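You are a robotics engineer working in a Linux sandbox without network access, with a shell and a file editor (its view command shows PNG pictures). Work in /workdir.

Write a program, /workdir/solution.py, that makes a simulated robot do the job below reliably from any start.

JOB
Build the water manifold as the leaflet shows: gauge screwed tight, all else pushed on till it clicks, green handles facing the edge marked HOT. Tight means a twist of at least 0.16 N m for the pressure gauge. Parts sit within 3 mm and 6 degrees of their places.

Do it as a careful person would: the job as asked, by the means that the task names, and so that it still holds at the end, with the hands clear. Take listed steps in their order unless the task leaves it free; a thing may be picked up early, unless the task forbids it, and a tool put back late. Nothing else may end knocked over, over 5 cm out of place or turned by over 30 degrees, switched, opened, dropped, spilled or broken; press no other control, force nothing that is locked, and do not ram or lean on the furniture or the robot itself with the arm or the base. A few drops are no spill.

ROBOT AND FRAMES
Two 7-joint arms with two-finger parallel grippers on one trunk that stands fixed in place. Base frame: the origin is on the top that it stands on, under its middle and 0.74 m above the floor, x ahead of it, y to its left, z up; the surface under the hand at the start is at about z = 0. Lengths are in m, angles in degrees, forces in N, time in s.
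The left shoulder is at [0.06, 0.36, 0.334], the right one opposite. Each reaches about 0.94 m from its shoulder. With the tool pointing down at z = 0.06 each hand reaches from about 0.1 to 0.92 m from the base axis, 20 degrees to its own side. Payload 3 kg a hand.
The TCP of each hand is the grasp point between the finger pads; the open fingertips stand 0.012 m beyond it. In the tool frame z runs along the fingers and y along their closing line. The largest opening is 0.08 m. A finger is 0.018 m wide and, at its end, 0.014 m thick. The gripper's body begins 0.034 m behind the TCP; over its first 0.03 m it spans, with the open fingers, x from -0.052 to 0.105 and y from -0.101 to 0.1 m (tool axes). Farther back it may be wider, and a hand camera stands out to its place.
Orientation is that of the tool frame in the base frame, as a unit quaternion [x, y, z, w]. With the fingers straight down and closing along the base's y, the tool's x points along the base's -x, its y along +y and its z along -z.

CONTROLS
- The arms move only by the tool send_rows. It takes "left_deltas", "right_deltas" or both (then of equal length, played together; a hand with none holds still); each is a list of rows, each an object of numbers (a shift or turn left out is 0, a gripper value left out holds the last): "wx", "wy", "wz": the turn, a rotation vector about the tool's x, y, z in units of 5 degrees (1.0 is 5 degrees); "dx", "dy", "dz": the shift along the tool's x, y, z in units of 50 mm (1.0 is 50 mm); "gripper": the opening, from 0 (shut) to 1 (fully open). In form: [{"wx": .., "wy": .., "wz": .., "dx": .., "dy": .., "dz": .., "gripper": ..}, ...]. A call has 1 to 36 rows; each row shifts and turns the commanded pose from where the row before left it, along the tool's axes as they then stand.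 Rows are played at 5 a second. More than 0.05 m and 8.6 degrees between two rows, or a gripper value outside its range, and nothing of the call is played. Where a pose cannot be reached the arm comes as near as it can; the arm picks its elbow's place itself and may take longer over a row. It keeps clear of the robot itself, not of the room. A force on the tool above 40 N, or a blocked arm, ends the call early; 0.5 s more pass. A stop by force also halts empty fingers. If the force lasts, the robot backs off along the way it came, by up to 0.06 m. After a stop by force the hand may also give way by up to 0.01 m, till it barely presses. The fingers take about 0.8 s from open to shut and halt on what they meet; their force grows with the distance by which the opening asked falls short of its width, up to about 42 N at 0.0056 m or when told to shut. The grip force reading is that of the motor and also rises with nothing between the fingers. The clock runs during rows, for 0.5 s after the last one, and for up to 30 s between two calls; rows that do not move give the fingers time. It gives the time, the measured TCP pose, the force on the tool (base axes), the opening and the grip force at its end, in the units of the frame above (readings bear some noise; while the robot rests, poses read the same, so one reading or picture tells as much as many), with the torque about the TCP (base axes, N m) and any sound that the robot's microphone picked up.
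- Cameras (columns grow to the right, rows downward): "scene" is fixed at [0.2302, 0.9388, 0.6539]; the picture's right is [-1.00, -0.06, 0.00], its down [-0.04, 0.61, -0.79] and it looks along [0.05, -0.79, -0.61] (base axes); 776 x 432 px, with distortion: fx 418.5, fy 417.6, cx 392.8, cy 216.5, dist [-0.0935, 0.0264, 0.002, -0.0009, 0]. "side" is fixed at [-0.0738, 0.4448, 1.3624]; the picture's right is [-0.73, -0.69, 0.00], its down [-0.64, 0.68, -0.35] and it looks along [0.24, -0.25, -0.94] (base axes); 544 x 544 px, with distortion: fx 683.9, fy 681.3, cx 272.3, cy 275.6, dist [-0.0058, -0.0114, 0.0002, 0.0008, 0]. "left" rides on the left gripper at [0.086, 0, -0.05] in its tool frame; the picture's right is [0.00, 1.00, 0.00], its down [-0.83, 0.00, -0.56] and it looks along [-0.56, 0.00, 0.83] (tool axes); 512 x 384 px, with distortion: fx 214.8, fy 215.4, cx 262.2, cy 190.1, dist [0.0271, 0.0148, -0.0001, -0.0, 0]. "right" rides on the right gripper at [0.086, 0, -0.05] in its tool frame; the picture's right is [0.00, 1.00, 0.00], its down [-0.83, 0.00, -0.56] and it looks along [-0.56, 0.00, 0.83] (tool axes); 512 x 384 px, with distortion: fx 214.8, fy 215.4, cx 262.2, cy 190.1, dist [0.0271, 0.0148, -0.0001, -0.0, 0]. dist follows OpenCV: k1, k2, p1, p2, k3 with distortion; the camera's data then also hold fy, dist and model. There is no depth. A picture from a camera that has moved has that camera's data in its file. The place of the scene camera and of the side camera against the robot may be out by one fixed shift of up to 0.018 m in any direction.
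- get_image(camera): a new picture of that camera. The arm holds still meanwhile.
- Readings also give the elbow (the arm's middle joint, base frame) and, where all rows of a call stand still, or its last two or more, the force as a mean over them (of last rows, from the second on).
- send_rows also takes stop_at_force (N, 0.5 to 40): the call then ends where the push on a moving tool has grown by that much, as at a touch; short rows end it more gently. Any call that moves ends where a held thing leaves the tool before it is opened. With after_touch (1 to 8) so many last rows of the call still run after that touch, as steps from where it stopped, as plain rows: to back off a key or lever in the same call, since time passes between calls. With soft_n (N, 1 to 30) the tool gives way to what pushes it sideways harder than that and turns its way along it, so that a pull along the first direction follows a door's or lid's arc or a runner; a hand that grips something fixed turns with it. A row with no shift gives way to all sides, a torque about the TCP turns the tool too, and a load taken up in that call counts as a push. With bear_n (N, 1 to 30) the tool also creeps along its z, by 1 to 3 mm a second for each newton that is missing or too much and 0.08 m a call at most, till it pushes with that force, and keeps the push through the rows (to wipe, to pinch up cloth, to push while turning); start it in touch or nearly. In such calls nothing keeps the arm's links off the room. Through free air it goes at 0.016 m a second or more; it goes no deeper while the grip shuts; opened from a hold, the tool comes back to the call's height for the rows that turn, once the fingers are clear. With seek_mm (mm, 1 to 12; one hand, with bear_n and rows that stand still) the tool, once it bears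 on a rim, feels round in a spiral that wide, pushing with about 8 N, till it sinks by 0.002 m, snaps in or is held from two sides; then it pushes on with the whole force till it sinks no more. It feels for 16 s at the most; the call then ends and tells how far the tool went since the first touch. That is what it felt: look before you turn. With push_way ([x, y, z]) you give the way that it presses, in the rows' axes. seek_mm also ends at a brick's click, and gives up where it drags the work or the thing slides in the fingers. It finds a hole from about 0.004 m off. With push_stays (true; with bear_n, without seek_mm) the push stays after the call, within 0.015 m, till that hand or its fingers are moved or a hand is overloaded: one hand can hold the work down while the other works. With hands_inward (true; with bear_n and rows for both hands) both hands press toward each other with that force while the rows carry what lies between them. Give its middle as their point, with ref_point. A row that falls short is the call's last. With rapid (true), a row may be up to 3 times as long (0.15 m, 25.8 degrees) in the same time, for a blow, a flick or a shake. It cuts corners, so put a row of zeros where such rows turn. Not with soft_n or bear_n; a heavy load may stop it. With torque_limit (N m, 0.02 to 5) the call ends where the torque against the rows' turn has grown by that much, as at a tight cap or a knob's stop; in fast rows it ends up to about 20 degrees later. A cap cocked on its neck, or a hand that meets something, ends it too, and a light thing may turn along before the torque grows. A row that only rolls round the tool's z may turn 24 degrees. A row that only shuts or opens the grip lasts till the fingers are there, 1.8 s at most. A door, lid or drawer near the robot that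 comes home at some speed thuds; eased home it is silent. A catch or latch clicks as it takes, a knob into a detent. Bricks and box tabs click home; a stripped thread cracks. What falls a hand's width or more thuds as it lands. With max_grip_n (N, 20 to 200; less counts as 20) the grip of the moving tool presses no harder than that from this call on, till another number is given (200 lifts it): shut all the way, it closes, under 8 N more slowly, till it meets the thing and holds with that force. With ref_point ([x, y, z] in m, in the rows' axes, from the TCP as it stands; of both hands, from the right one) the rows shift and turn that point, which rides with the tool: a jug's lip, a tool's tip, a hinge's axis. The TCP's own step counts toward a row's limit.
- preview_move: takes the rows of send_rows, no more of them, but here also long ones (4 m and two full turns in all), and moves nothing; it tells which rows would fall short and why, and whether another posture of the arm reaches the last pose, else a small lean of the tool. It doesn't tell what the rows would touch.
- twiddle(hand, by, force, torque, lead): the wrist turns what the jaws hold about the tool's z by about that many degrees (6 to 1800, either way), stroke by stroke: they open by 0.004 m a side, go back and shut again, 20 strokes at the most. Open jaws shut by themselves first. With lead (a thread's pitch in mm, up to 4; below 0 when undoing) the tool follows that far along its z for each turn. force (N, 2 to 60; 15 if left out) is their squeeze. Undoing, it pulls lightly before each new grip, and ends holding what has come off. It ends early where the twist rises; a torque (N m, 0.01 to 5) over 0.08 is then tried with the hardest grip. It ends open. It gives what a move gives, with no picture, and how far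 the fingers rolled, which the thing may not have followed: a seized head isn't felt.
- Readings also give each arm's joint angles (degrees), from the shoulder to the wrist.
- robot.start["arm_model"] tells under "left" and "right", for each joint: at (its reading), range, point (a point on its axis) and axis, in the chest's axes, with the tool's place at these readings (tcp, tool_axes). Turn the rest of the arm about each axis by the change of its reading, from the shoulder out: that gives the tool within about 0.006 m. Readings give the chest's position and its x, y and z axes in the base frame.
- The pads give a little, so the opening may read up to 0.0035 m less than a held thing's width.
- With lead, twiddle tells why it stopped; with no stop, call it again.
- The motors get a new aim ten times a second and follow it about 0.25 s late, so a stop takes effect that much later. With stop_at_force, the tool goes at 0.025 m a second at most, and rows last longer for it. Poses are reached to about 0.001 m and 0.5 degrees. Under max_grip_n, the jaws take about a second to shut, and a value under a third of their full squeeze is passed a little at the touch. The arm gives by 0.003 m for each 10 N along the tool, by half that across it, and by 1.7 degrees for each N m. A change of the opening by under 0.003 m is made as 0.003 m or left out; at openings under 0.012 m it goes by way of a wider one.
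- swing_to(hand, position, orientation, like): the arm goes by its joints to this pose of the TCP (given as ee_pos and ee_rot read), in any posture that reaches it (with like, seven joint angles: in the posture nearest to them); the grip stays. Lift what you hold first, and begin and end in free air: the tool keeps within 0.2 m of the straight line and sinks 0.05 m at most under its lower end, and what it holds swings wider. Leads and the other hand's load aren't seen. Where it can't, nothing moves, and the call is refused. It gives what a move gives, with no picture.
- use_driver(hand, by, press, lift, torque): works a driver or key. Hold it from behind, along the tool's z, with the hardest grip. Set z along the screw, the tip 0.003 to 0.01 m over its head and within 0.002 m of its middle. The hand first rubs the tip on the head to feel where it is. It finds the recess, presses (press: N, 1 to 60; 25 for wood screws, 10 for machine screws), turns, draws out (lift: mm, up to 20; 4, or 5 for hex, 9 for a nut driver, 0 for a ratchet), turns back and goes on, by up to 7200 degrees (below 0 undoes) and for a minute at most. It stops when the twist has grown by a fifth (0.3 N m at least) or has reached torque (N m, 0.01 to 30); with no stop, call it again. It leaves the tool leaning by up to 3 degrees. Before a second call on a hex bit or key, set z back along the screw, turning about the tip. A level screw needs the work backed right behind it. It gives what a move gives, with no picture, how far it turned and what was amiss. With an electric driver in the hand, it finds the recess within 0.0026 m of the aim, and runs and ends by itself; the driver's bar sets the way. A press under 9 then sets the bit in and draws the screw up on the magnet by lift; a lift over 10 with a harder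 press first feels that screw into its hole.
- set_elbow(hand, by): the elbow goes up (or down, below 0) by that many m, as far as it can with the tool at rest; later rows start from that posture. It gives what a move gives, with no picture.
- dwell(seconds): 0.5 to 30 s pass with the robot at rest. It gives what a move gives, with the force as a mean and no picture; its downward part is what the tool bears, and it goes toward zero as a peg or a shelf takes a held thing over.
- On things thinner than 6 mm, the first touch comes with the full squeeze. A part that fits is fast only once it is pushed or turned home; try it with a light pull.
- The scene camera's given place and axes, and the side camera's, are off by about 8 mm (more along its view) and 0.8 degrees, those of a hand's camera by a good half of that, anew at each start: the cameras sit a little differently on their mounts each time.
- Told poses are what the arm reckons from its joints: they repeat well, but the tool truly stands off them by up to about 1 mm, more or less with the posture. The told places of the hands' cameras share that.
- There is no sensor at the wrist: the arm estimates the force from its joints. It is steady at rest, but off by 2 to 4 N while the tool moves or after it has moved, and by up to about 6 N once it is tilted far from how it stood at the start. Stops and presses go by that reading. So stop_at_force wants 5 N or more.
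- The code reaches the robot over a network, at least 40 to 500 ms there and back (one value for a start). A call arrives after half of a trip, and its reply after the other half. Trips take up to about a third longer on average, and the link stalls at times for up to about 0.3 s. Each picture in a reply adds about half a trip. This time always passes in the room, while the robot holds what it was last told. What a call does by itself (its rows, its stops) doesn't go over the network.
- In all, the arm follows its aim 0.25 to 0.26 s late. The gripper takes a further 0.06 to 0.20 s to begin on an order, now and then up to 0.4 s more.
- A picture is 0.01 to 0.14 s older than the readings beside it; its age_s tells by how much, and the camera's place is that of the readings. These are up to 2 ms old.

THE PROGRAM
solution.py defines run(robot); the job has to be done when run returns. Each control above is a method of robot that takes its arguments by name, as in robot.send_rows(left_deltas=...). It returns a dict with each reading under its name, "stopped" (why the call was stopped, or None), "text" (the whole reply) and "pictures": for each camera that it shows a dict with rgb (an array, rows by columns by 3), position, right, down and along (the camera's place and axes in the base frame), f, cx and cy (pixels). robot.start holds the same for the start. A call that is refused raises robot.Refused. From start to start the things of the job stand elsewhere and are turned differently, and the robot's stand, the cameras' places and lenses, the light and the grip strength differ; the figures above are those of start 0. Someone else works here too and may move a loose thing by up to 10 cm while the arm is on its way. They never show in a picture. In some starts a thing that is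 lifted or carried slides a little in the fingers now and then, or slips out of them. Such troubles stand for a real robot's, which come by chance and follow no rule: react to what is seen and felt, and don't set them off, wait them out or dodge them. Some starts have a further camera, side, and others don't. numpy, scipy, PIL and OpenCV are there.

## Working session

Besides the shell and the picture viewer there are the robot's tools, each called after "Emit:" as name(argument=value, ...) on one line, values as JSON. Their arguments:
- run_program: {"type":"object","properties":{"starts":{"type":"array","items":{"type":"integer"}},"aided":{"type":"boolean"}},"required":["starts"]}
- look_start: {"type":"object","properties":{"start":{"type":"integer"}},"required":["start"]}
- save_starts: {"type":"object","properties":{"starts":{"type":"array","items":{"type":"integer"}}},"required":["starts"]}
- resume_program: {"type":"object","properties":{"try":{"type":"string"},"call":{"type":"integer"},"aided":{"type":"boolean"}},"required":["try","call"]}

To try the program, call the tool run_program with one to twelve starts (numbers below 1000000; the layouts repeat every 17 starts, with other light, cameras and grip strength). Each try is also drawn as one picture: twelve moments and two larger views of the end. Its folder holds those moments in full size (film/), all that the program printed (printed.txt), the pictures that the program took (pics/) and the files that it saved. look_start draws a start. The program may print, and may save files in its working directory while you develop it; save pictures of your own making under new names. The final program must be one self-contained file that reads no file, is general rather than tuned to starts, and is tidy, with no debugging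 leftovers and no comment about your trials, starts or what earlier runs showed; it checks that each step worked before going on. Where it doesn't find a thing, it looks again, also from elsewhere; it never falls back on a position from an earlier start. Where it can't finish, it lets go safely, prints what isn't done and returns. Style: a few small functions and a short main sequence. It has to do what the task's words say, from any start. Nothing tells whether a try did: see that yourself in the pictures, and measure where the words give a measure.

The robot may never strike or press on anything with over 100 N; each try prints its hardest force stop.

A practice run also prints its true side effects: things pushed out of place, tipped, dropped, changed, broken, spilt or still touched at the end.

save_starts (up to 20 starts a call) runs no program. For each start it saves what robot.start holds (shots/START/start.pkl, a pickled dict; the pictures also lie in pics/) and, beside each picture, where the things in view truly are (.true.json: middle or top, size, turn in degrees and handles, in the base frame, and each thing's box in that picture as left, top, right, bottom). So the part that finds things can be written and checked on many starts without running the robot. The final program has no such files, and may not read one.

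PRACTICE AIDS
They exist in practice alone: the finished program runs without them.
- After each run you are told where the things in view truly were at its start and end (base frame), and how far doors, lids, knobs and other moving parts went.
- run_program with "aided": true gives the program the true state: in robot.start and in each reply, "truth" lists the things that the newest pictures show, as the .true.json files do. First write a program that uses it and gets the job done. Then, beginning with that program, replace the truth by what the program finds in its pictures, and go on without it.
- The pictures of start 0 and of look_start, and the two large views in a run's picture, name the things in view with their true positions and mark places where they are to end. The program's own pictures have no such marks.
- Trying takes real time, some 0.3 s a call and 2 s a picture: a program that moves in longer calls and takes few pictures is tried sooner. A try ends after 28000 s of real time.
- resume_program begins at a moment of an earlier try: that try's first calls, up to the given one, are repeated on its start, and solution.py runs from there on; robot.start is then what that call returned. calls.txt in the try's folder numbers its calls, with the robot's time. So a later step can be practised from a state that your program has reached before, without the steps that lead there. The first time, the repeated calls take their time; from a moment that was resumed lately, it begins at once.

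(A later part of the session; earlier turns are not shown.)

View /workdir/v/a.png

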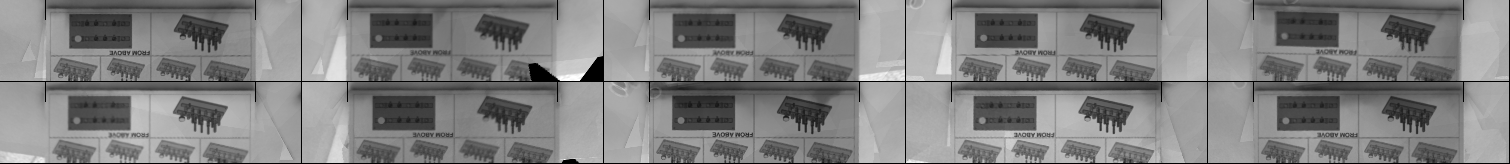

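```bash
cd /workdir; ls; wc -l src/*; cat src/00_head.py src/10_kin.py src/20_body.py
```

```text
ba.py
bf.py
cal.pkl
dev.py
dry.py
dump.py
fake.py
geo.py
kin.py
kin2.py
kinpart.py
leaf.pkl
mk.sh
mont.py
ov.py
p1.py
p2.py
p3.py
p4.py
p5.py
p5lib.py
p6.py
p7.py
p8.py
pics
plib.py
runs
shots
solution.py
src
start0
t.py
t2.py
tplan.py
v
   11 src/00_head.py
   94 src/10_kin.py
   92 src/20_body.py
  246 src/30_sight.py
  174 src/35_parts.py
  157 src/40_arm.py
  105 src/50_bench.py
   92 src/60_plan.py
  971 total
"""Builds the water manifold of the leaflet with two arms and their hand cameras."""
import itertools
from dataclasses import dataclass, field

import cv2
import numpy as np
from scipy import ndimage
from scipy.optimize import least_squares
from scipy.spatial.transform import Rotation as Rot


# ---------------------------------------------------------------- kinematics

UP = np.array([0.0, 0.0, 1.0])
HANDS = ("right", "left")
MIRROR = {"left": -1, "right": 1}
FOOT = {"left": np.array([0.06, 0.36, 0.0]), "right": np.array([0.06, -0.36, 0.0])}
JOINT_RANGE = np.array([[-164, 164], [-99, 99], [-164, 164], [6, 174], [-164, 164], [-33, 179], [-209, 119]])
LINKS = [(0, .334, 0), (0, 0, -90), (0, .316, 90), (.0825, 0, 90), (-.0825, .384, -90), (0, 0, 90), (.088, 0, 90)]
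TOOL_LENGTH = 0.207


def unit(v):
    return v / np.linalg.norm(v, axis=-1, keepdims=True)


def dot(a, b):
    return (a * b).sum(-1, keepdims=True)


def turn(axis, degrees):
    return Rot.from_rotvec(unit(np.asarray(axis, float)) * np.radians(degrees)).as_matrix()


def angle_between(a, b):
    return np.degrees(np.arccos(np.clip(unit(a) @ unit(b), -1, 1)))


def pose(position, axes):
    frame = np.eye(4)
    frame[:3, :3], frame[:3, 3] = axes, position
    return frame


def shifted(frame, by):
    return pose(frame[:3, 3] + by, frame[:3, :3])


def attitude(yaw, lean=0.0, roll=0.0):
    """Tool axes: fingers down, camera toward -x; then leant (camera side up), rolled and yawed."""
    return turn(UP, yaw) @ turn([0, 1, 0], lean) @ turn([1, 0, 0], roll) @ np.diag([-1.0, 1.0, -1.0])


def link_frames(hand, joints):
    """Frames (n, 8, 4, 4) of the seven links and the tool for n rows of joint readings."""
    side = MIRROR[hand]
    q = np.radians(np.atleast_2d(joints) * [side, 1, side, -1, side, -1, side] + [0, 0, 0, 0, 0, 180, 0])
    frame = np.tile(np.eye(4), (len(q), 1, 1))
    frame[:, :3, 3] = FOOT[hand]
    frames = []
    for (a, d, twist), c, s in zip(LINKS, np.cos(q.T), np.sin(q.T)):
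        fixed, joint = np.eye(4), np.tile(np.eye(4), (len(q), 1, 1))
        fixed[:3, :3], fixed[0, 3] = turn([1, 0, 0], twist), a
        joint[:, 0, 0], joint[:, 0, 1], joint[:, 1, 0], joint[:, 1, 1], joint[:, 2, 3] = c, -s, s, c, d
        frame = frame @ fixed @ joint
        frames.append(frame)
    tool = np.diag([-1.0, -1.0, 1.0, 1.0])
    tool[2, 3] = TOOL_LENGTH
    return np.stack(frames + [frame @ tool], 1)


def postures(hand, position, axes):
    """Joint readings that give a tool pose: one row per last-joint angle and branch, NaN where none."""
    side = MIRROR[hand]
    last = np.arange(JOINT_RANGE[6, 0] + 4, JOINT_RANGE[6, 1] - 3, 4)
    wrist_branch = np.repeat([1, 1, -1, -1], len(last))[:, None]
    shoulder_branch = np.repeat([1, -1, 1, -1], len(last))[:, None]
    q7 = np.radians(side * np.tile(last, 4))[:, None]
    x6, y6 = -np.cos(q7) * axes[:, 0] + np.sin(q7) * axes[:, 1], -axes[:, 2]
    back = FOOT[hand] + 0.334 * UP - (position + TOOL_LENGTH * y6 - 0.088 * x6)
    upper, lower = np.hypot(.316, .0825), np.hypot(.384, .0825)
    with np.errstate(invalid="ignore", divide="ignore"):
        q4 = np.arccos((upper ** 2 + lower ** 2 - dot(back, back)) / (2 * upper * lower))
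        q4 += np.arctan2(.316, .0825) + np.arctan2(.384, .0825) - 2 * np.pi
        across = .0825 - .0825 * np.cos(q4) - .316 * np.sin(q4)
        along = -.384 + .0825 * np.sin(q4) - .316 * np.cos(q4)
        a, b = dot(back, x6), dot(back, y6)
        q6 = np.arctan2(a, b) + wrist_branch * np.arccos(along / np.hypot(a, b))
        y4, x5 = np.sin(q6) * x6 + np.cos(q6) * y6, np.cos(q6) * x6 - np.sin(q6) * y6
        x4 = (back - along * y4) / across
        q5 = np.arctan2(-dot(x5, np.cross(x4, y4)), dot(x5, x4))
        x3, z3 = np.cos(q4) * x4 - np.sin(q4) * y4, np.sin(q4) * x4 + np.cos(q4) * y4
        q2 = shoulder_branch * np.arccos(np.clip(z3[:, 2:], -1, 1))
        q1 = np.arctan2(shoulder_branch * z3[:, 1:2], shoulder_branch * z3[:, :1])
        z2 = np.c_[-np.sin(q1), np.cos(q1), 0 * q1]
        q3 = np.arctan2(dot(x3, z2), dot(x3, np.cross(z2, z3)))
        q6 = (q6 + 1) % (2 * np.pi) - 1
    return np.degrees(np.c_[side * q1, q2, side * q3, -q4, side * q5, np.pi - q6, side * q7])


def joint_margin(joints):
    """Degrees left to the nearest joint limit; far below zero where there is no posture."""
    return np.nan_to_num(np.minimum(joints - JOINT_RANGE[:, 0], JOINT_RANGE[:, 1] - joints).min(-1), nan=-99)


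# ---------------------------------------------------------------- clearance

# The robot as balls (x, y, z, radius): its foot, and per link in that link's frame.
FOOT_BALLS = np.array([(0, 0, 0, .072), (0, 0, .035, .068), (0, 0, .07, .064), (0, 0, .1, .06), (0, 0, .13, .057),
                       (-.07, .03, .02, .07), (-.07, -.03, .02, .07)])
LINK_BALLS = np.array([
    (0, 0, 0, -.17, .057), (0, 0, -.015, -.12, .06), (0, 0, -.045, -.07, .06), (0, 0, -.072, 0, .058),
    (0, 0, -.03, 0, .06), (1, 0, 0, .03, .06), (1, 0, 0, .072, .058), (1, 0, -.07, .045, .06),
    (1, 0, -.12, .015, .06), (1, 0, -.17, 0, .057), (2, 0, 0, -.1, .057), (2, .02, .015, -.06, .06),
    (2, .05, .035, -.03, .058), (2, .0825, .055, 0, .057), (3, 0, 0, 0, .057), (3, 0, 0, .055, .057),
    (3, -.04, .035, .035, .058), (3, -.065, .06, .015, .058), (3, -.0825, .095, 0, .057), (4, 0, 0, -.23, .057),
    (4, 0, .035, -.18, .05), (4, 0, .06, -.13, .045), (4, 0, .07, -.09, .045), (4, 0, .075, -.045, .047),
    (4, 0, .08, 0, .05), (4, 0, .035, 0, .052), (5, 0, 0, .005, .05), (5, .045, .005, .005, .048),
    (5, .088, -.01, 0, .046), (5, .088, .038, 0, .046)])
PALM_BALLS = np.array(
    [(x, y, -.044, .01) for x in (-.01, .01) for y in np.linspace(-.092, .092, 17)]
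    + [(0, y, z, .025) for z in (-.066, -.09) for y in np.linspace(-.078, .078, 9)]
    + [(-.042, y, z, .01) for y in (-.01, .01) for z in (-.044, -.058, -.072)]
    + [(.088, 0, -.06, .02), (.065, 0, -.078, .012), (.045, 0, -.092, .012)]
    + [(0, 0, -.132, .045), (0, 0, -.165, .045), (0, .06, -.122, .03), (0, -.06, -.122, .03)])
FINGER_BALLS = np.array([(-.003, .007, .005, .007), (.003, .007, .005, .007), (0, .009, -.006, .009),
                         (0, .013, -.017, .011), (0, .017, -.028, .011)])


def hand_balls(opening):
    finger = FINGER_BALLS + [0, opening / 2, 0, 0]
    return np.vstack([PALM_BALLS, finger, finger * [1, -1, 1, 1]])


def carried(balls, frames):
    """Balls (m, 4) moved by frames (n, 4, 4) or (n, m, 4, 4)."""
    frames = frames if frames.ndim == 4 else frames[:, None]
    centres = np.einsum("...ij,...j->...i", frames[..., :3, :3], balls[:, :3]) + frames[..., :3, 3]
    return np.concatenate([centres, np.broadcast_to(balls[:, 3:], centres.shape[:2] + (1,))], -1)


def arm_balls(hand, joints, tool_balls):
    frames = link_frames(hand, joints)
    links = carried(LINK_BALLS[:, 1:], frames[:, LINK_BALLS[:, 0].astype(int)])
    return np.concatenate([links, carried(tool_balls, frames[:, 7])], 1)


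def ball_gap(a, b):
    """Smallest gap between the balls a (n, m, 4) and b (k, 4) or (n, k, 4), for each n."""
    b = np.broadcast_to(b, (len(a),) + b.shape[-2:])
    p, q = a[..., :3], b[..., :3]
    square = dot(p, p) + dot(q, q).swapaxes(1, 2) - 2 * p @ q.swapaxes(1, 2)
    return (np.sqrt(np.maximum(square, 0)) - a[..., 3:] - b[:, None, :, 3]).min((1, 2))


def solid_gap(outside, radii):
    """Smallest gap from balls to a solid, given how far their centres lie outside it along each of its axes."""
    return (np.linalg.norm(np.maximum(outside, 0), axis=-1) + np.minimum(outside.max(-1), 0) - radii).min(-1)


@dataclass(eq=False)
class Box:
    centre: np.ndarray
    axes: np.ndarray
    half: tuple

    def gap(self, balls):
        return solid_gap(np.abs((balls[..., :3] - self.centre) @ self.axes) - self.half, balls[..., 3])


@dataclass(eq=False)
class Rod:
    foot: np.ndarray
    axis: np.ndarray
    radius: float
    length: float

    def gap(self, balls):
        offset = balls[..., :3] - self.foot
        along = offset @ self.axis
        out = np.sqrt(np.maximum((offset ** 2).sum(-1) - along ** 2, 0)) - self.radius
        return solid_gap(np.stack([out, np.abs(along - self.length / 2) - self.length / 2], -1), balls[..., 3])


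TABLE = Box(-UP, np.eye(3), (3, 3, 1))
TRUNK = [Box(np.array([0.0, 0.0, 0.055]), np.eye(3), (0.074, 0.026, 0.055)),
         Rod(np.array([-0.005, 0.0, 0.0]), UP, 0.05, 0.08),
         Rod(np.array([0.007, 0.0, 0.11]), unit(np.array([-0.233, 0.0, 1.0])), 0.026, 1.0)]
WORKSPACE_SIDES = [Box(np.array([0.0, y, 0.0]), np.eye(3), (3, 1, 3)) for y in (-1.62, 1.9)]
FEET = np.vstack([FOOT_BALLS + np.r_[FOOT[hand], 0] for hand in HANDS])
FOOT_ROOM, ARM_ROOM, SELF_ROOM = 0.043, 0.055, 0.02  # what the robot keeps free round itself


def room_gap(balls, solids):
    return np.min([solid.gap(balls) for solid in solids], 0)
```

```bash
cd /workdir; cat src/30_sight.py src/35_parts.py
```

```text
# ---------------------------------------------------------------- pictures

GREY, WHITE, DARK, COPPER, BRASS, GREEN, RED, BLUE, COLOURED = range(9)


def step(values, low, high):
    return np.clip((values - low) / (high - low), 0, 1)


def balanced(rgb):
    """The picture scaled so that its grey parts, mostly the table, read (1, 1, 1)."""
    rgb = rgb.astype(np.float32) + 1
    pixels = rgb[::4, ::4].reshape(-1, 3)
    white = np.ones(3)
    for width in (0.45, 0.3, 0.2, 0.1, 0.1):
        tint = pixels / white
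        white = np.median(pixels[np.ptp(tint, axis=1) < width * tint.mean(1)], 0)
    return (rgb / white).astype(np.float32)


def colour_maps(rgb):
    """How well each pixel shows each of the colours, from 0 to 1."""
    hue, strength, light = cv2.split(cv2.cvtColor(cv2.GaussianBlur(rgb, (0, 0), 0.6), cv2.COLOR_RGB2HSV))

    def tone(middle, flat, zero, weak, strong):
        return step(np.abs((hue - middle + 180) % 360 - 180), zero, flat) * step(strength, weak, strong)

    plain = step(strength, 0.45, 0.2)
    return np.stack([plain, plain * step(light, 1.15, 1.5), step(light, 1.0, 0.6) * step(strength, 0.6, 0.35),
                     tone(21, 4, 10, 0.35, 0.52), tone(40, 6, 12, 0.43, 0.53), tone(125, 35, 60, 0.1, 0.25),
                     tone(2, 8, 15, 0.3, 0.55), tone(222, 20, 35, 0.2, 0.45), 1 - plain], -1)


class Picture:
    """A picture of a hand camera, with the hand as it then stood."""

    def __init__(self, data, arm):
        self.arm, self.tool, self.opening = arm, arm.tool, arm.opening
        self.told = pose(data["position"], np.transpose([data["right"], data["down"], data["along"]]))
        self.focal = np.array([data["f"], data.get("fy", data["f"])])
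        self.middle = np.array([data["cx"], data["cy"]])
        self.lens = np.array(data.get("dist", [0.0] * 5), float)
        self.rgb = balanced(data["rgb"])
        self.colours = colour_maps(self.rgb)
        self.shades = cv2.GaussianBlur(np.log(self.rgb + 0.15), (0, 0), 0.7)

    @property
    def camera(self):
        error = self.arm.mount_error
        return self.told @ pose(error[:3], Rot.from_rotvec(error[3:]).as_matrix())

    def project(self, points):
        camera = self.camera
        local = (points - camera[:3, 3]) @ camera[:3, :3]
        flat = local[..., :2] / np.maximum(local[..., 2:], 1e-4)
        square = np.minimum(dot(flat, flat), 4)
        k1, k2, p1, p2, k3 = self.lens
        skew = 2 * flat * (flat @ [[p2], [p1]]) + square * [p2, p1]
        return (flat * (1 + square * (k1 + square * (k2 + square * k3))) + skew) * self.focal + self.middle

    def rays(self, pixels):
        flat = cv2.undistortPoints(((pixels - self.middle) / self.focal)[:, None], np.eye(3), self.lens)[:, 0]
        return unit(np.c_[flat, np.ones(len(flat))] @ self.camera[:3, :3].T)

    def open_view(self):
        """1 for the pixels that the hand itself does not hide, else 0."""
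        mask = np.ones(self.rgb.shape[:2], np.float32)
        mask[:2] = mask[-2:] = mask[:, :2] = mask[:, -2:] = 0
        finger = np.array([(x * wide, self.opening / 2 + y, z) for x in (-1, 1) for wide, y, z in FINGER_OUTLINE])
        for corners in (finger, finger * [1, -1, 1]):
            for block in (corners[[0, 1, 2, 3, 6, 7, 8, 9]], corners[[2, 3, 4, 5, 8, 9, 10, 11]]):
                pixels = self.project(block @ self.tool[:3, :3].T + self.tool[:3, 3])
                cv2.fillConvexPoly(mask, cv2.convexHull(np.clip(pixels, -2000, 2000).astype(np.int32)), 0)
        mask[int(self.project(self.tool[:3, :3] @ [0.02, 0, -0.03] + self.tool[:3, 3])[1]):] = 0
        return mask

    def sample(self, image, points):
        """The image's values where a grid of points (rows, columns, 3) falls."""
        pixels = self.project(points).astype(np.float32)
        return cv2.remap(image, pixels[..., 0], pixels[..., 1], cv2.INTER_LINEAR)


FINGER_OUTLINE = [(.01, -.001, .013), (.01, .016, .013), (.011, -.001, -.01), (.011, .019, -.01),
                  (.013, .008, -.034), (.013, .032, -.034)]


def grid(frame, half, spacing):
    """Points spread over the frame's x-y plane."""
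    x, y = (np.arange(-round(h / spacing), round(h / spacing) + 1) * spacing for h in np.broadcast_to(half, 2))
    return frame[:3, 3] + x[:, None, None] * frame[:3, 0] + y[:, None] * frame[:3, 1]


def level(point):
    return pose(point, np.eye(3))


def placed(frame, points):
    return np.asarray(points) @ frame[:3, :3].T + frame[:3, 3]


def mean_view(pictures, image_of, points):
    """An image of each picture, laid on the grid of points and averaged over the pictures that see them."""
    seen = [p.sample(p.open_view(), points) for p in pictures]
    total = sum(p.sample(image_of(p), points) * s for p, s in zip(pictures, seen))
    return total / np.maximum(sum(seen), 1)


def peak(values, points):
    return points[np.unravel_index(values.argmax(), values.shape)], values.max()


# ---------------------------------------------------------------- the board

# The board's frame lies under its middle; its -x points to the edge marked HOT. Ports count from 1.
BAR_X = {"hot": -0.048, "cold": 0.048}
PORT_TOP, CLAMP_Y = 0.079, 0.116
WORK_AREA = (np.array([0.36, 0.15, 0.0]), (0.34, 0.55))


def port(bar, number):
    return np.array([BAR_X[bar], 0.058 * (3.5 - number), PORT_TOP])


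SPIGOTS = np.array([port(bar, n) for bar in BAR_X for n in range(1, 7) if (bar, n) != ("cold", 6)])


def find_board(pictures):
    """The board's rough frame: two copper bars, with red clamps on the hot one and blue on the cold one."""
    spacing = 0.003
    points = grid(level(WORK_AREA[0] + 0.048 * UP), WORK_AREA[1], spacing)
    marks = {COPPER: [(x, y, weight) for x, weight in ((-.048, 1), (.048, 1), (0, -1), (-.09, -.5), (.09, -.5))
                      for y in np.linspace(-.17, .17, 18)] + [(x, y, -2) for x in (-.048, .048) for y in (-.2, .2)],
             RED: [(BAR_X["hot"], y, 8) for y in (-CLAMP_Y, CLAMP_Y)],
             BLUE: [(BAR_X["cold"], y, 8) for y in (-CLAMP_Y, CLAMP_Y)]}
    maps = {c: np.pad(ndimage.gaussian_filter(mean_view(pictures, lambda p: p.colours[..., c], points), 1), 80) for c in marks}
    found = []
    for yaw in range(-180, 180, 2):
        score = 0
        for colour, spots in marks.items():
            offsets = np.round(np.array(spots)[:, :2] @ turn(UP, yaw)[:2, :2].T / spacing).astype(int) + 80
            for (i, j), spot in zip(offsets, spots):
                score = score + spot[2] * maps[colour][i:i + points.shape[0], j:j + points.shape[1]]
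        centre, best = peak(score, points)
        found.append((best, yaw, centre * [1, 1, 0]))
    best, yaw, centre = max(found, key=lambda f: f[0])
    if best < 25:
        raise Trouble("the board is not in sight")
    return pose(centre, turn(UP, yaw))


def spigot_response(picture, points, spacing):
    """How well each point of a grid is the middle of a spigot's dark end."""
    radius, blur = 0.0064, max(0.0005, spacing)
    away = np.linalg.norm(grid(np.eye(4), radius + 3 * blur, spacing), axis=-1) - radius
    ring = away * np.exp(-0.5 * (away / blur) ** 2)
    ring = np.where(ring > 0, ring / ring[ring > 0].sum(), -ring / ring[ring < 0].sum())
    return cv2.filter2D(picture.sample(picture.rgb @ np.float32([1, 0, -0.7]), points), -1, ring)


def spigots_seen(picture, board, slack):
    """(spigot, pixel) for each spigot in the picture, searched as one pattern first and then one by one."""
    view = picture.open_view()
    spots = [(s, placed(board, s)) for s in SPIGOTS]
    spots = [(s, at) for s, at in spots if picture.sample(view, grid(level(at), 0.008, 0.004)).min() == 1
             and angle_between(picture.camera[:3, 3] - at, UP) < 55]
    if not spots:
        return []
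    offsets = grid(np.eye(4), slack + 0.009, 0.001)
    together = sum(ndimage.maximum_filter(spigot_response(picture, at + offsets, 0.001), 5) for _, at in spots)
    shift = peak(ndimage.gaussian_filter(together, 1)[9:-9, 9:-9], offsets[9:-9, 9:-9])[0]
    seen = []
    for spigot, at in spots:
        points = grid(level(at + shift), 0.013, 0.0002)
        middle, response = peak(spigot_response(picture, points, 0.0002)[42:-42, 42:-42], points[42:-42, 42:-42])
        if response > 0.1:
            seen.append((spigot, picture.project(middle)))
    return seen


def calibrate(arm, pictures, board):
    """Fits how the arm's camera sits on its mount, and the board's frame, to the spigots in the pictures."""
    def frame(values):
        arm.mount_error = values[:6]
        return board @ pose([*values[6:8], 0], turn(UP, np.degrees(values[8])))

    def misses(values, sights):
        trial = frame(values)
        pixels = [(p.project(placed(trial, spigots)) - seen).ravel() for p, spigots, seen in sights]
        return np.concatenate(pixels + [values[:6] / 0.02])

    values = np.r_[arm.mount_error, 0, 0, 0]
    for slack in (0.024, 0.012, 0.002):
        sights = [(p, spigots_seen(p, frame(values), slack)) for p in pictures]
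        sights = [(p, *map(np.array, zip(*seen))) for p, seen in sights if seen]
        if not sights:
            raise Trouble("the %s camera does not see the spigots" % arm.hand)
        fit = least_squares(misses, values, args=(sights,), loss="cauchy", f_scale=slack * 250, x_scale=1e-3)
        values = fit.x
    if len(fit.fun) < 40 or np.median(np.abs(fit.fun)) > 0.6:
        raise Trouble("the %s camera's pictures do not fit the board" % arm.hand)
    return frame(values)


# ---------------------------------------------------------------- the leaflet's stand

LEAFLET_WIDTH, LEAFLET_HEIGHT, LEAFLET_LEAN = 0.42, 0.31, 30


def crossings(a, b):
    """Points in space where the rays of like features in two pictures meet."""
    sift = cv2.SIFT_create(contrastThreshold=0.02)
    (spots_a, marks_a), (spots_b, marks_b) = (
        sift.detectAndCompute(np.clip(p.rgb.mean(2) * 128, 0, 255).astype(np.uint8), p.open_view().astype(np.uint8))
        for p in (a, b))
    pairs = cv2.BFMatcher(crossCheck=True).match(marks_a, marks_b)
    rays_a = a.rays(np.array([spots_a[pair.queryIdx].pt for pair in pairs]))
    rays_b = b.rays(np.array([spots_b[pair.trainIdx].pt for pair in pairs]))
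    across, baseline = np.cross(rays_a, rays_b), b.camera[:3, 3] - a.camera[:3, 3]
    points = a.camera[:3, 3] + rays_a * dot(np.cross(baseline, rays_b), across) / dot(across, across)
    return points[np.abs(unit(across) @ baseline) < 0.005]


def find_leaflet(row, pictures):
    """The leaning leaflet and the stand behind it, as a box: its plane from a row of pictures, its ends from all."""
    points = np.vstack([crossings(a, b) for a, b in zip(row, row[1:])])
    points = points[(points[:, 2] > 0) & (points[:, 2] < 0.28)]
    planes = []
    for yaw in np.arange(-90, 90, 0.25):
        axes = turn(UP, yaw) @ turn([0, 1, 0], LEAFLET_LEAN)
        alike = np.exp(-(np.subtract.outer(points @ axes[:, 0], points @ axes[:, 0]) / 0.003) ** 2)
        planes.append((alike.sum(1).max(), points[alike[alike.sum(1).argmax()] > 0.3], axes))
    _, printed, axes = max(planes, key=lambda plane: plane[0])
    if len(printed) < 30:
        raise Trouble("the leaflet is not in sight")
    foot = np.median(printed @ axes, 0) @ axes.T
    foot -= axes[:, 2] * foot[2] / axes[2, 2]
    shifts, half = np.linspace(-0.4, 0.4, 401), round(LEAFLET_WIDTH / 0.004)
    sheet = mean_view(pictures, lambda p: p.shades[..., 1], grid(pose(foot + 0.06 * axes[:, 2], axes[:, [2, 1, 0]]), (0.07, 0.4), 0.002))
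    lower_edge = step(np.abs(ndimage.gaussian_filter(sheet, 1, order=(2, 0))[:18]).max(0), 0.01, 0.03)
    sides = step(np.median(np.abs(ndimage.gaussian_filter(sheet, 1.5, order=(0, 1))[12:]), 0), 0, 0.02)
    covered = (np.abs(np.subtract.outer(shifts, (printed - foot) @ axes[:, 1])) < LEAFLET_WIDTH / 2).mean(1)
    fits = ndimage.uniform_filter1d(lower_edge, 2 * half) + covered + 0.1 * np.roll(sides, half) * np.roll(sides, -half)
    foot += axes[:, 1] * shifts[fits.argmax()]
    return Box(foot + axes @ [0.06, 0, LEAFLET_HEIGHT / 2], axes, (0.064, LEAFLET_WIDTH / 2 + 0.008, LEAFLET_HEIGHT / 2))


# ---------------------------------------------------------------- the parts

@dataclass(eq=False)
class Kind:
    """A kind of part. Its frame lies at its foot, with z along it and x toward the handle, if it has one."""
    name: str
    outline: list  # from the foot's middle to the top's: (radius, height, colour of the surface that ends there)
    body: tuple  # where it is widest and is held: (radius, from height, to height, colour)
    grip_at: float
    stands_at: float = 0.0
    handle: Box = None

    def __post_init__(self):
        self.radius, self.length = max(r for r, _, _ in self.outline), self.outline[-1][1]
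        self.rims, self.flanks = [], []
        ends = [np.array([r, 0.0, z]) for r, z, _ in [(0, 0, None)] + self.outline]
        faces = [(unit(b - a), np.cross([0, 1, 0], unit(b - a)), colour)
                 for a, b, (_, _, colour) in zip(ends, ends[1:], self.outline)]
        for k, (way, normal, colour) in enumerate(faces):
            if colour is None:
                continue
            for end, inward, j in ((ends[k], way, k - 1), (ends[k + 1], -way, k + 1)):
                if end[0]:
                    beyond = faces[j][1] * (faces[j][2] == colour)
                    for spin in np.linspace(0, 360, 8 + int(end[0] / 0.0012), endpoint=False):
                        self.rims.append(np.r_[(np.array([end, [0, 1, 0], inward, normal, beyond]) @ turn(UP, spin).T).ravel(), colour])
            count = int((ends[k + 1] - ends[k])[2] / 0.005)
            self.flanks += [(*(ends[k] + t * (ends[k + 1] - ends[k]))[::2], colour) for t in (np.arange(count) + 0.5) / count]
        if self.handle:
            sides = [s * axis for axis in np.eye(3) for s in (-1, 1)]
            for normal, beyond in ((a, b) for a in sides for b in sides if a @ b == 0):
                along = np.cross(normal, beyond)
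                for t in np.linspace(-0.7, 0.7, 6) if along[2] else [0]:
                    point = self.handle.centre + (normal + beyond + t * along) * self.handle.half
                    self.rims.append(np.r_[point, along, -beyond, normal, beyond, GREEN])
        self.rims, self.flanks = np.array(self.rims), np.array(self.flanks)

    def edges(self, eyes):
        """For each eye (n, 3) in the part's frame, its edges: points, inward steps, colours, and which are seen."""
        rims = np.broadcast_to(self.rims, (len(eyes),) + self.rims.shape)
        point, along, inward, normal, beyond = (rims[..., k:k + 3] for k in range(0, 15, 3))
        sight = unit(eyes[:, None] - point)
        seen = (dot(normal, sight) > 0.1) & (dot(beyond, sight) <= 0)
        across = np.cross(along, sight)
        across *= np.sign(dot(across, inward)) / (np.linalg.norm(across, axis=-1, keepdims=True) + 1e-9)

        radius, height, colour = np.tile(self.flanks, (2, 1)).T[..., None]
        side = np.repeat([1, -1], len(self.flanks))[:, None]
        away = np.linalg.norm(eyes[:, None, :2], axis=-1, keepdims=True) + 1e-9
        toward, ratio = eyes[:, None] * [1, 1, 0] / away, np.minimum(radius / away, 1)
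        out = ratio * toward + side * np.sqrt(1 - ratio ** 2) * np.cross(UP, toward)
        point = np.concatenate([point, radius * out + height * UP], 1)
        seen = np.concatenate([seen, ratio < 0.5], 1)[..., 0] & ~self.hides(point, eyes[:, None] - point)
        return point, np.concatenate([across, -out], 1), np.r_[self.rims[:, 15], colour[:, 0]].astype(int), seen

    def hides(self, points, ways):
        radius, low, high, _ = self.body
        limits = np.sort((np.array([low + 0.001, high - 0.001]) - points[..., 2:]) / (ways[..., 2:] + 1e-9), -1)
        first, last = np.maximum(limits[..., :1], 0), limits[..., 1:]
        nearest = np.clip(-dot(points[..., :2], ways[..., :2]) / dot(ways[..., :2], ways[..., :2]), first, last)
        return (first < last)[..., 0] & (np.linalg.norm((points + nearest * ways)[..., :2], axis=-1) < radius - 0.0015)


COLLAR = [(.008, 0, None), (.012, 0, GREY), (.013, .0035, GREY)]
GAUGE = Kind("gauge", [(.006, 0, BRASS), (.006, .0265, BRASS), (.025, .0265, DARK), (.025, .0464, DARK),
                       (.023, .0464, None), (0, .0464, GREY)], (.025, .0265, .0464, WHITE), 0.038, stands_at=0.008)
STOP = Kind("end stop", COLLAR + [(.013, .026, BRASS), (.0095, .03, BRASS), (0, .03, BRASS)], (.013, 0, .026, BRASS), 0.02)
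VALVE = Kind("valve", COLLAR + [(.013, .0565, BRASS), (.012, .06, GREY), (.008, .06, GREY), (0, .06, COLOURED)],
             (.013, 0, .06, BRASS), 0.048, handle=Box(np.array([.022, 0, .031]), np.eye(3), np.array([.0025, .004, .015])))
ARRESTOR = Kind("arrestor", COLLAR + [(.013, .023, BRASS), (.011, .025, BRASS), (.011, .096, COPPER),
                                      (.006, .106, COPPER), (0, .106, COPPER)], (.011, 0, .096, COPPER), 0.087)
BLUE_STUB, RED_STUB = (
    Kind(name, [(.0055, 0, DARK), (.008, 0, colour), (.008, .1, colour), (.0055, .1, colour), (0, .1, DARK)],
         (.008, 0, .1, colour), 0.085) for name, colour in (("blue stub", BLUE), ("red stub", RED)))
KINDS = (GAUGE, VALVE, ARRESTOR, BLUE_STUB, RED_STUB, STOP)


@dataclass(eq=False)
class Part:
    kind: Kind
    frame: np.ndarray

    @property
    def foot(self):
        return self.frame[:3, 3]

    def solids(self):
        body, handle = Rod(self.foot, self.frame[:3, 2], self.kind.body[0], self.kind.length), self.kind.handle
        return [body, Box(placed(self.frame, handle.centre), self.frame[:3, :3], handle.half)] if handle else [body]

    def balls(self):
        radius, handle = self.kind.radius, self.kind.handle
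        balls = [(0, 0, z, radius) for z in np.linspace(radius / 2, self.kind.length - radius / 2, 7)]
        balls += [(*(handle.centre + z * UP), 0.006) for z in (-0.01, 0, 0.01)] if handle else []
        return carried(np.array(balls), self.frame[None])[0]


def likeness(kind, frames, pictures, blur=0.0):
    """How well the pictures show the kind's edges at each of the frames (n, 4, 4), from 0 to 1."""
    total, weight = np.zeros(len(frames)), np.zeros(len(frames))
    for picture in pictures:
        view = picture.open_view()
        middles = frames[:, :3, 3] + frames[:, :3, 2] * kind.length * 0.7
        inside = np.flatnonzero(picture.sample(view, middles[None])[0] > 0.5)
        if not len(inside):
            continue
        axes, feet = frames[inside, :3, :3], frames[inside, None, :3, 3]
        eyes = ((picture.camera[:3, 3] - feet) @ axes)[:, 0]
        point, inward, colour, seen = kind.edges(eyes)
        pixel = np.linalg.norm(eyes[:, None] - point, axis=-1, keepdims=True) / picture.focal[0]
        inner, outer = (picture.project((point + s * inward * np.maximum(1.3 * pixel, blur)) @ axes.swapaxes(1, 2) + feet)
                        .astype(np.float32) for s in (1, -1))
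        seen &= (cv2.remap(view, inner, None, cv2.INTER_NEAREST) * cv2.remap(view, outer, None, cv2.INTER_NEAREST)) > 0
        (shade, member), (shade_out, member_out) = (
            (cv2.remap(picture.shades, at, None, cv2.INTER_LINEAR),
             cv2.remap(picture.colours, at, None, cv2.INTER_LINEAR)[:, np.arange(len(colour)), colour]) for at in (inner, outer))
        contrast = np.linalg.norm(shade - shade_out, axis=-1)
        fits = member * (1 - 0.5 * member_out) * contrast / (contrast + 0.25)
        total[inside] += (fits * seen / pixel[..., 0]).sum(1)
        weight[inside] += ((seen + 0.03) / pixel[..., 0]).sum(1)
    return total / np.maximum(weight, 1e-9)


def refine(kind, frame, pictures, pivot, spread, rounds=7):
    """The frame that fits best near the given one, and its likeness.

    It may shift (m) along and turn (degrees) about the axes of the pivot frame, by about the six values of spread.
    """
    rng = np.random.default_rng(0)
    middle, width = np.zeros(6), np.array(spread, float)
    count = 40 * np.count_nonzero(spread)
    for blur in np.geomspace(max(spread[:3]) / 2, 0.0003, rounds):
        trials = middle + width * rng.normal(size=(count, 6))
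        trials[0] = middle
        best = trials[np.argsort(-likeness(kind, varied(frame, pivot, trials), pictures, blur))[:count // 8]]
        middle, width = best.mean(0), 0.35 * width + 0.7 * best.std(0)
    found = varied(frame, pivot, middle[None])
    return found[0], likeness(kind, found, pictures)[0]


def varied(frame, pivot, changes):
    moves = np.tile(np.eye(4), (len(changes), 1, 1))
    moves[:, :3, 3], moves[:, :3, :3] = changes[:, :3], Rot.from_rotvec(changes[:, 3:], degrees=True).as_matrix()
    return pivot @ moves @ np.linalg.inv(pivot) @ frame


def turned_to_handle(kind, frame, pictures):
    """The frame, spun about its z till its x points to the handle."""
    if not kind.handle:
        return frame
    frames = varied(frame, frame, np.outer(np.arange(0, 360, 4), [0, 0, 0, 0, 0, 1]))
    spots = kind.handle.centre + np.outer(np.linspace(-0.012, 0.012, 7), UP)
    green = 0
    for picture in pictures:
        eyes = ((picture.camera[:3, 3] - frame[:3, 3]) @ frames[:, :3, :3])[:, None]
        shown = picture.sample(picture.colours[..., GREEN], spots @ frames[:, :3, :3].swapaxes(1, 2) + frame[:3, 3])
        green = green + ((shown - 0.1) * ~kind.hides(spots, eyes - spots)).sum(1)
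    return frames[ndimage.gaussian_filter1d(green, 1.5, mode="wrap").argmax()]


def standing_parts(kind, pictures, points, free):
    """(frame, likeness) of whatever looks like the kind, standing upright on one of the grid's points."""
    body = points + (kind.stands_at + 0.8 * kind.length) * UP
    shown = mean_view(pictures, lambda p: cv2.dilate(p.colours[..., kind.body[3]], np.ones((5, 5))), body)
    frames = np.array([level(p + kind.stands_at * UP) for p in points[free & (shown > 0.4)]]).reshape(-1, 4, 4)
    scores = np.concatenate([[]] + [likeness(kind, frames[k:k + 500], pictures, 0.002) for k in range(0, len(frames), 500)])
    found = []
    while len(found) < 9 and scores.max(initial=0) > 0.12:
        frame = turned_to_handle(kind, frames[scores.argmax()], pictures)
        found.append(refine(kind, frame, pictures, frame, [.002, .002, 0, 0, 0, 5 * bool(kind.handle)], 5))
        scores[np.linalg.norm(frames[:, :3, 3] - frame[:3, 3], axis=1) < 1.6 * kind.radius] = 0
    return found
```

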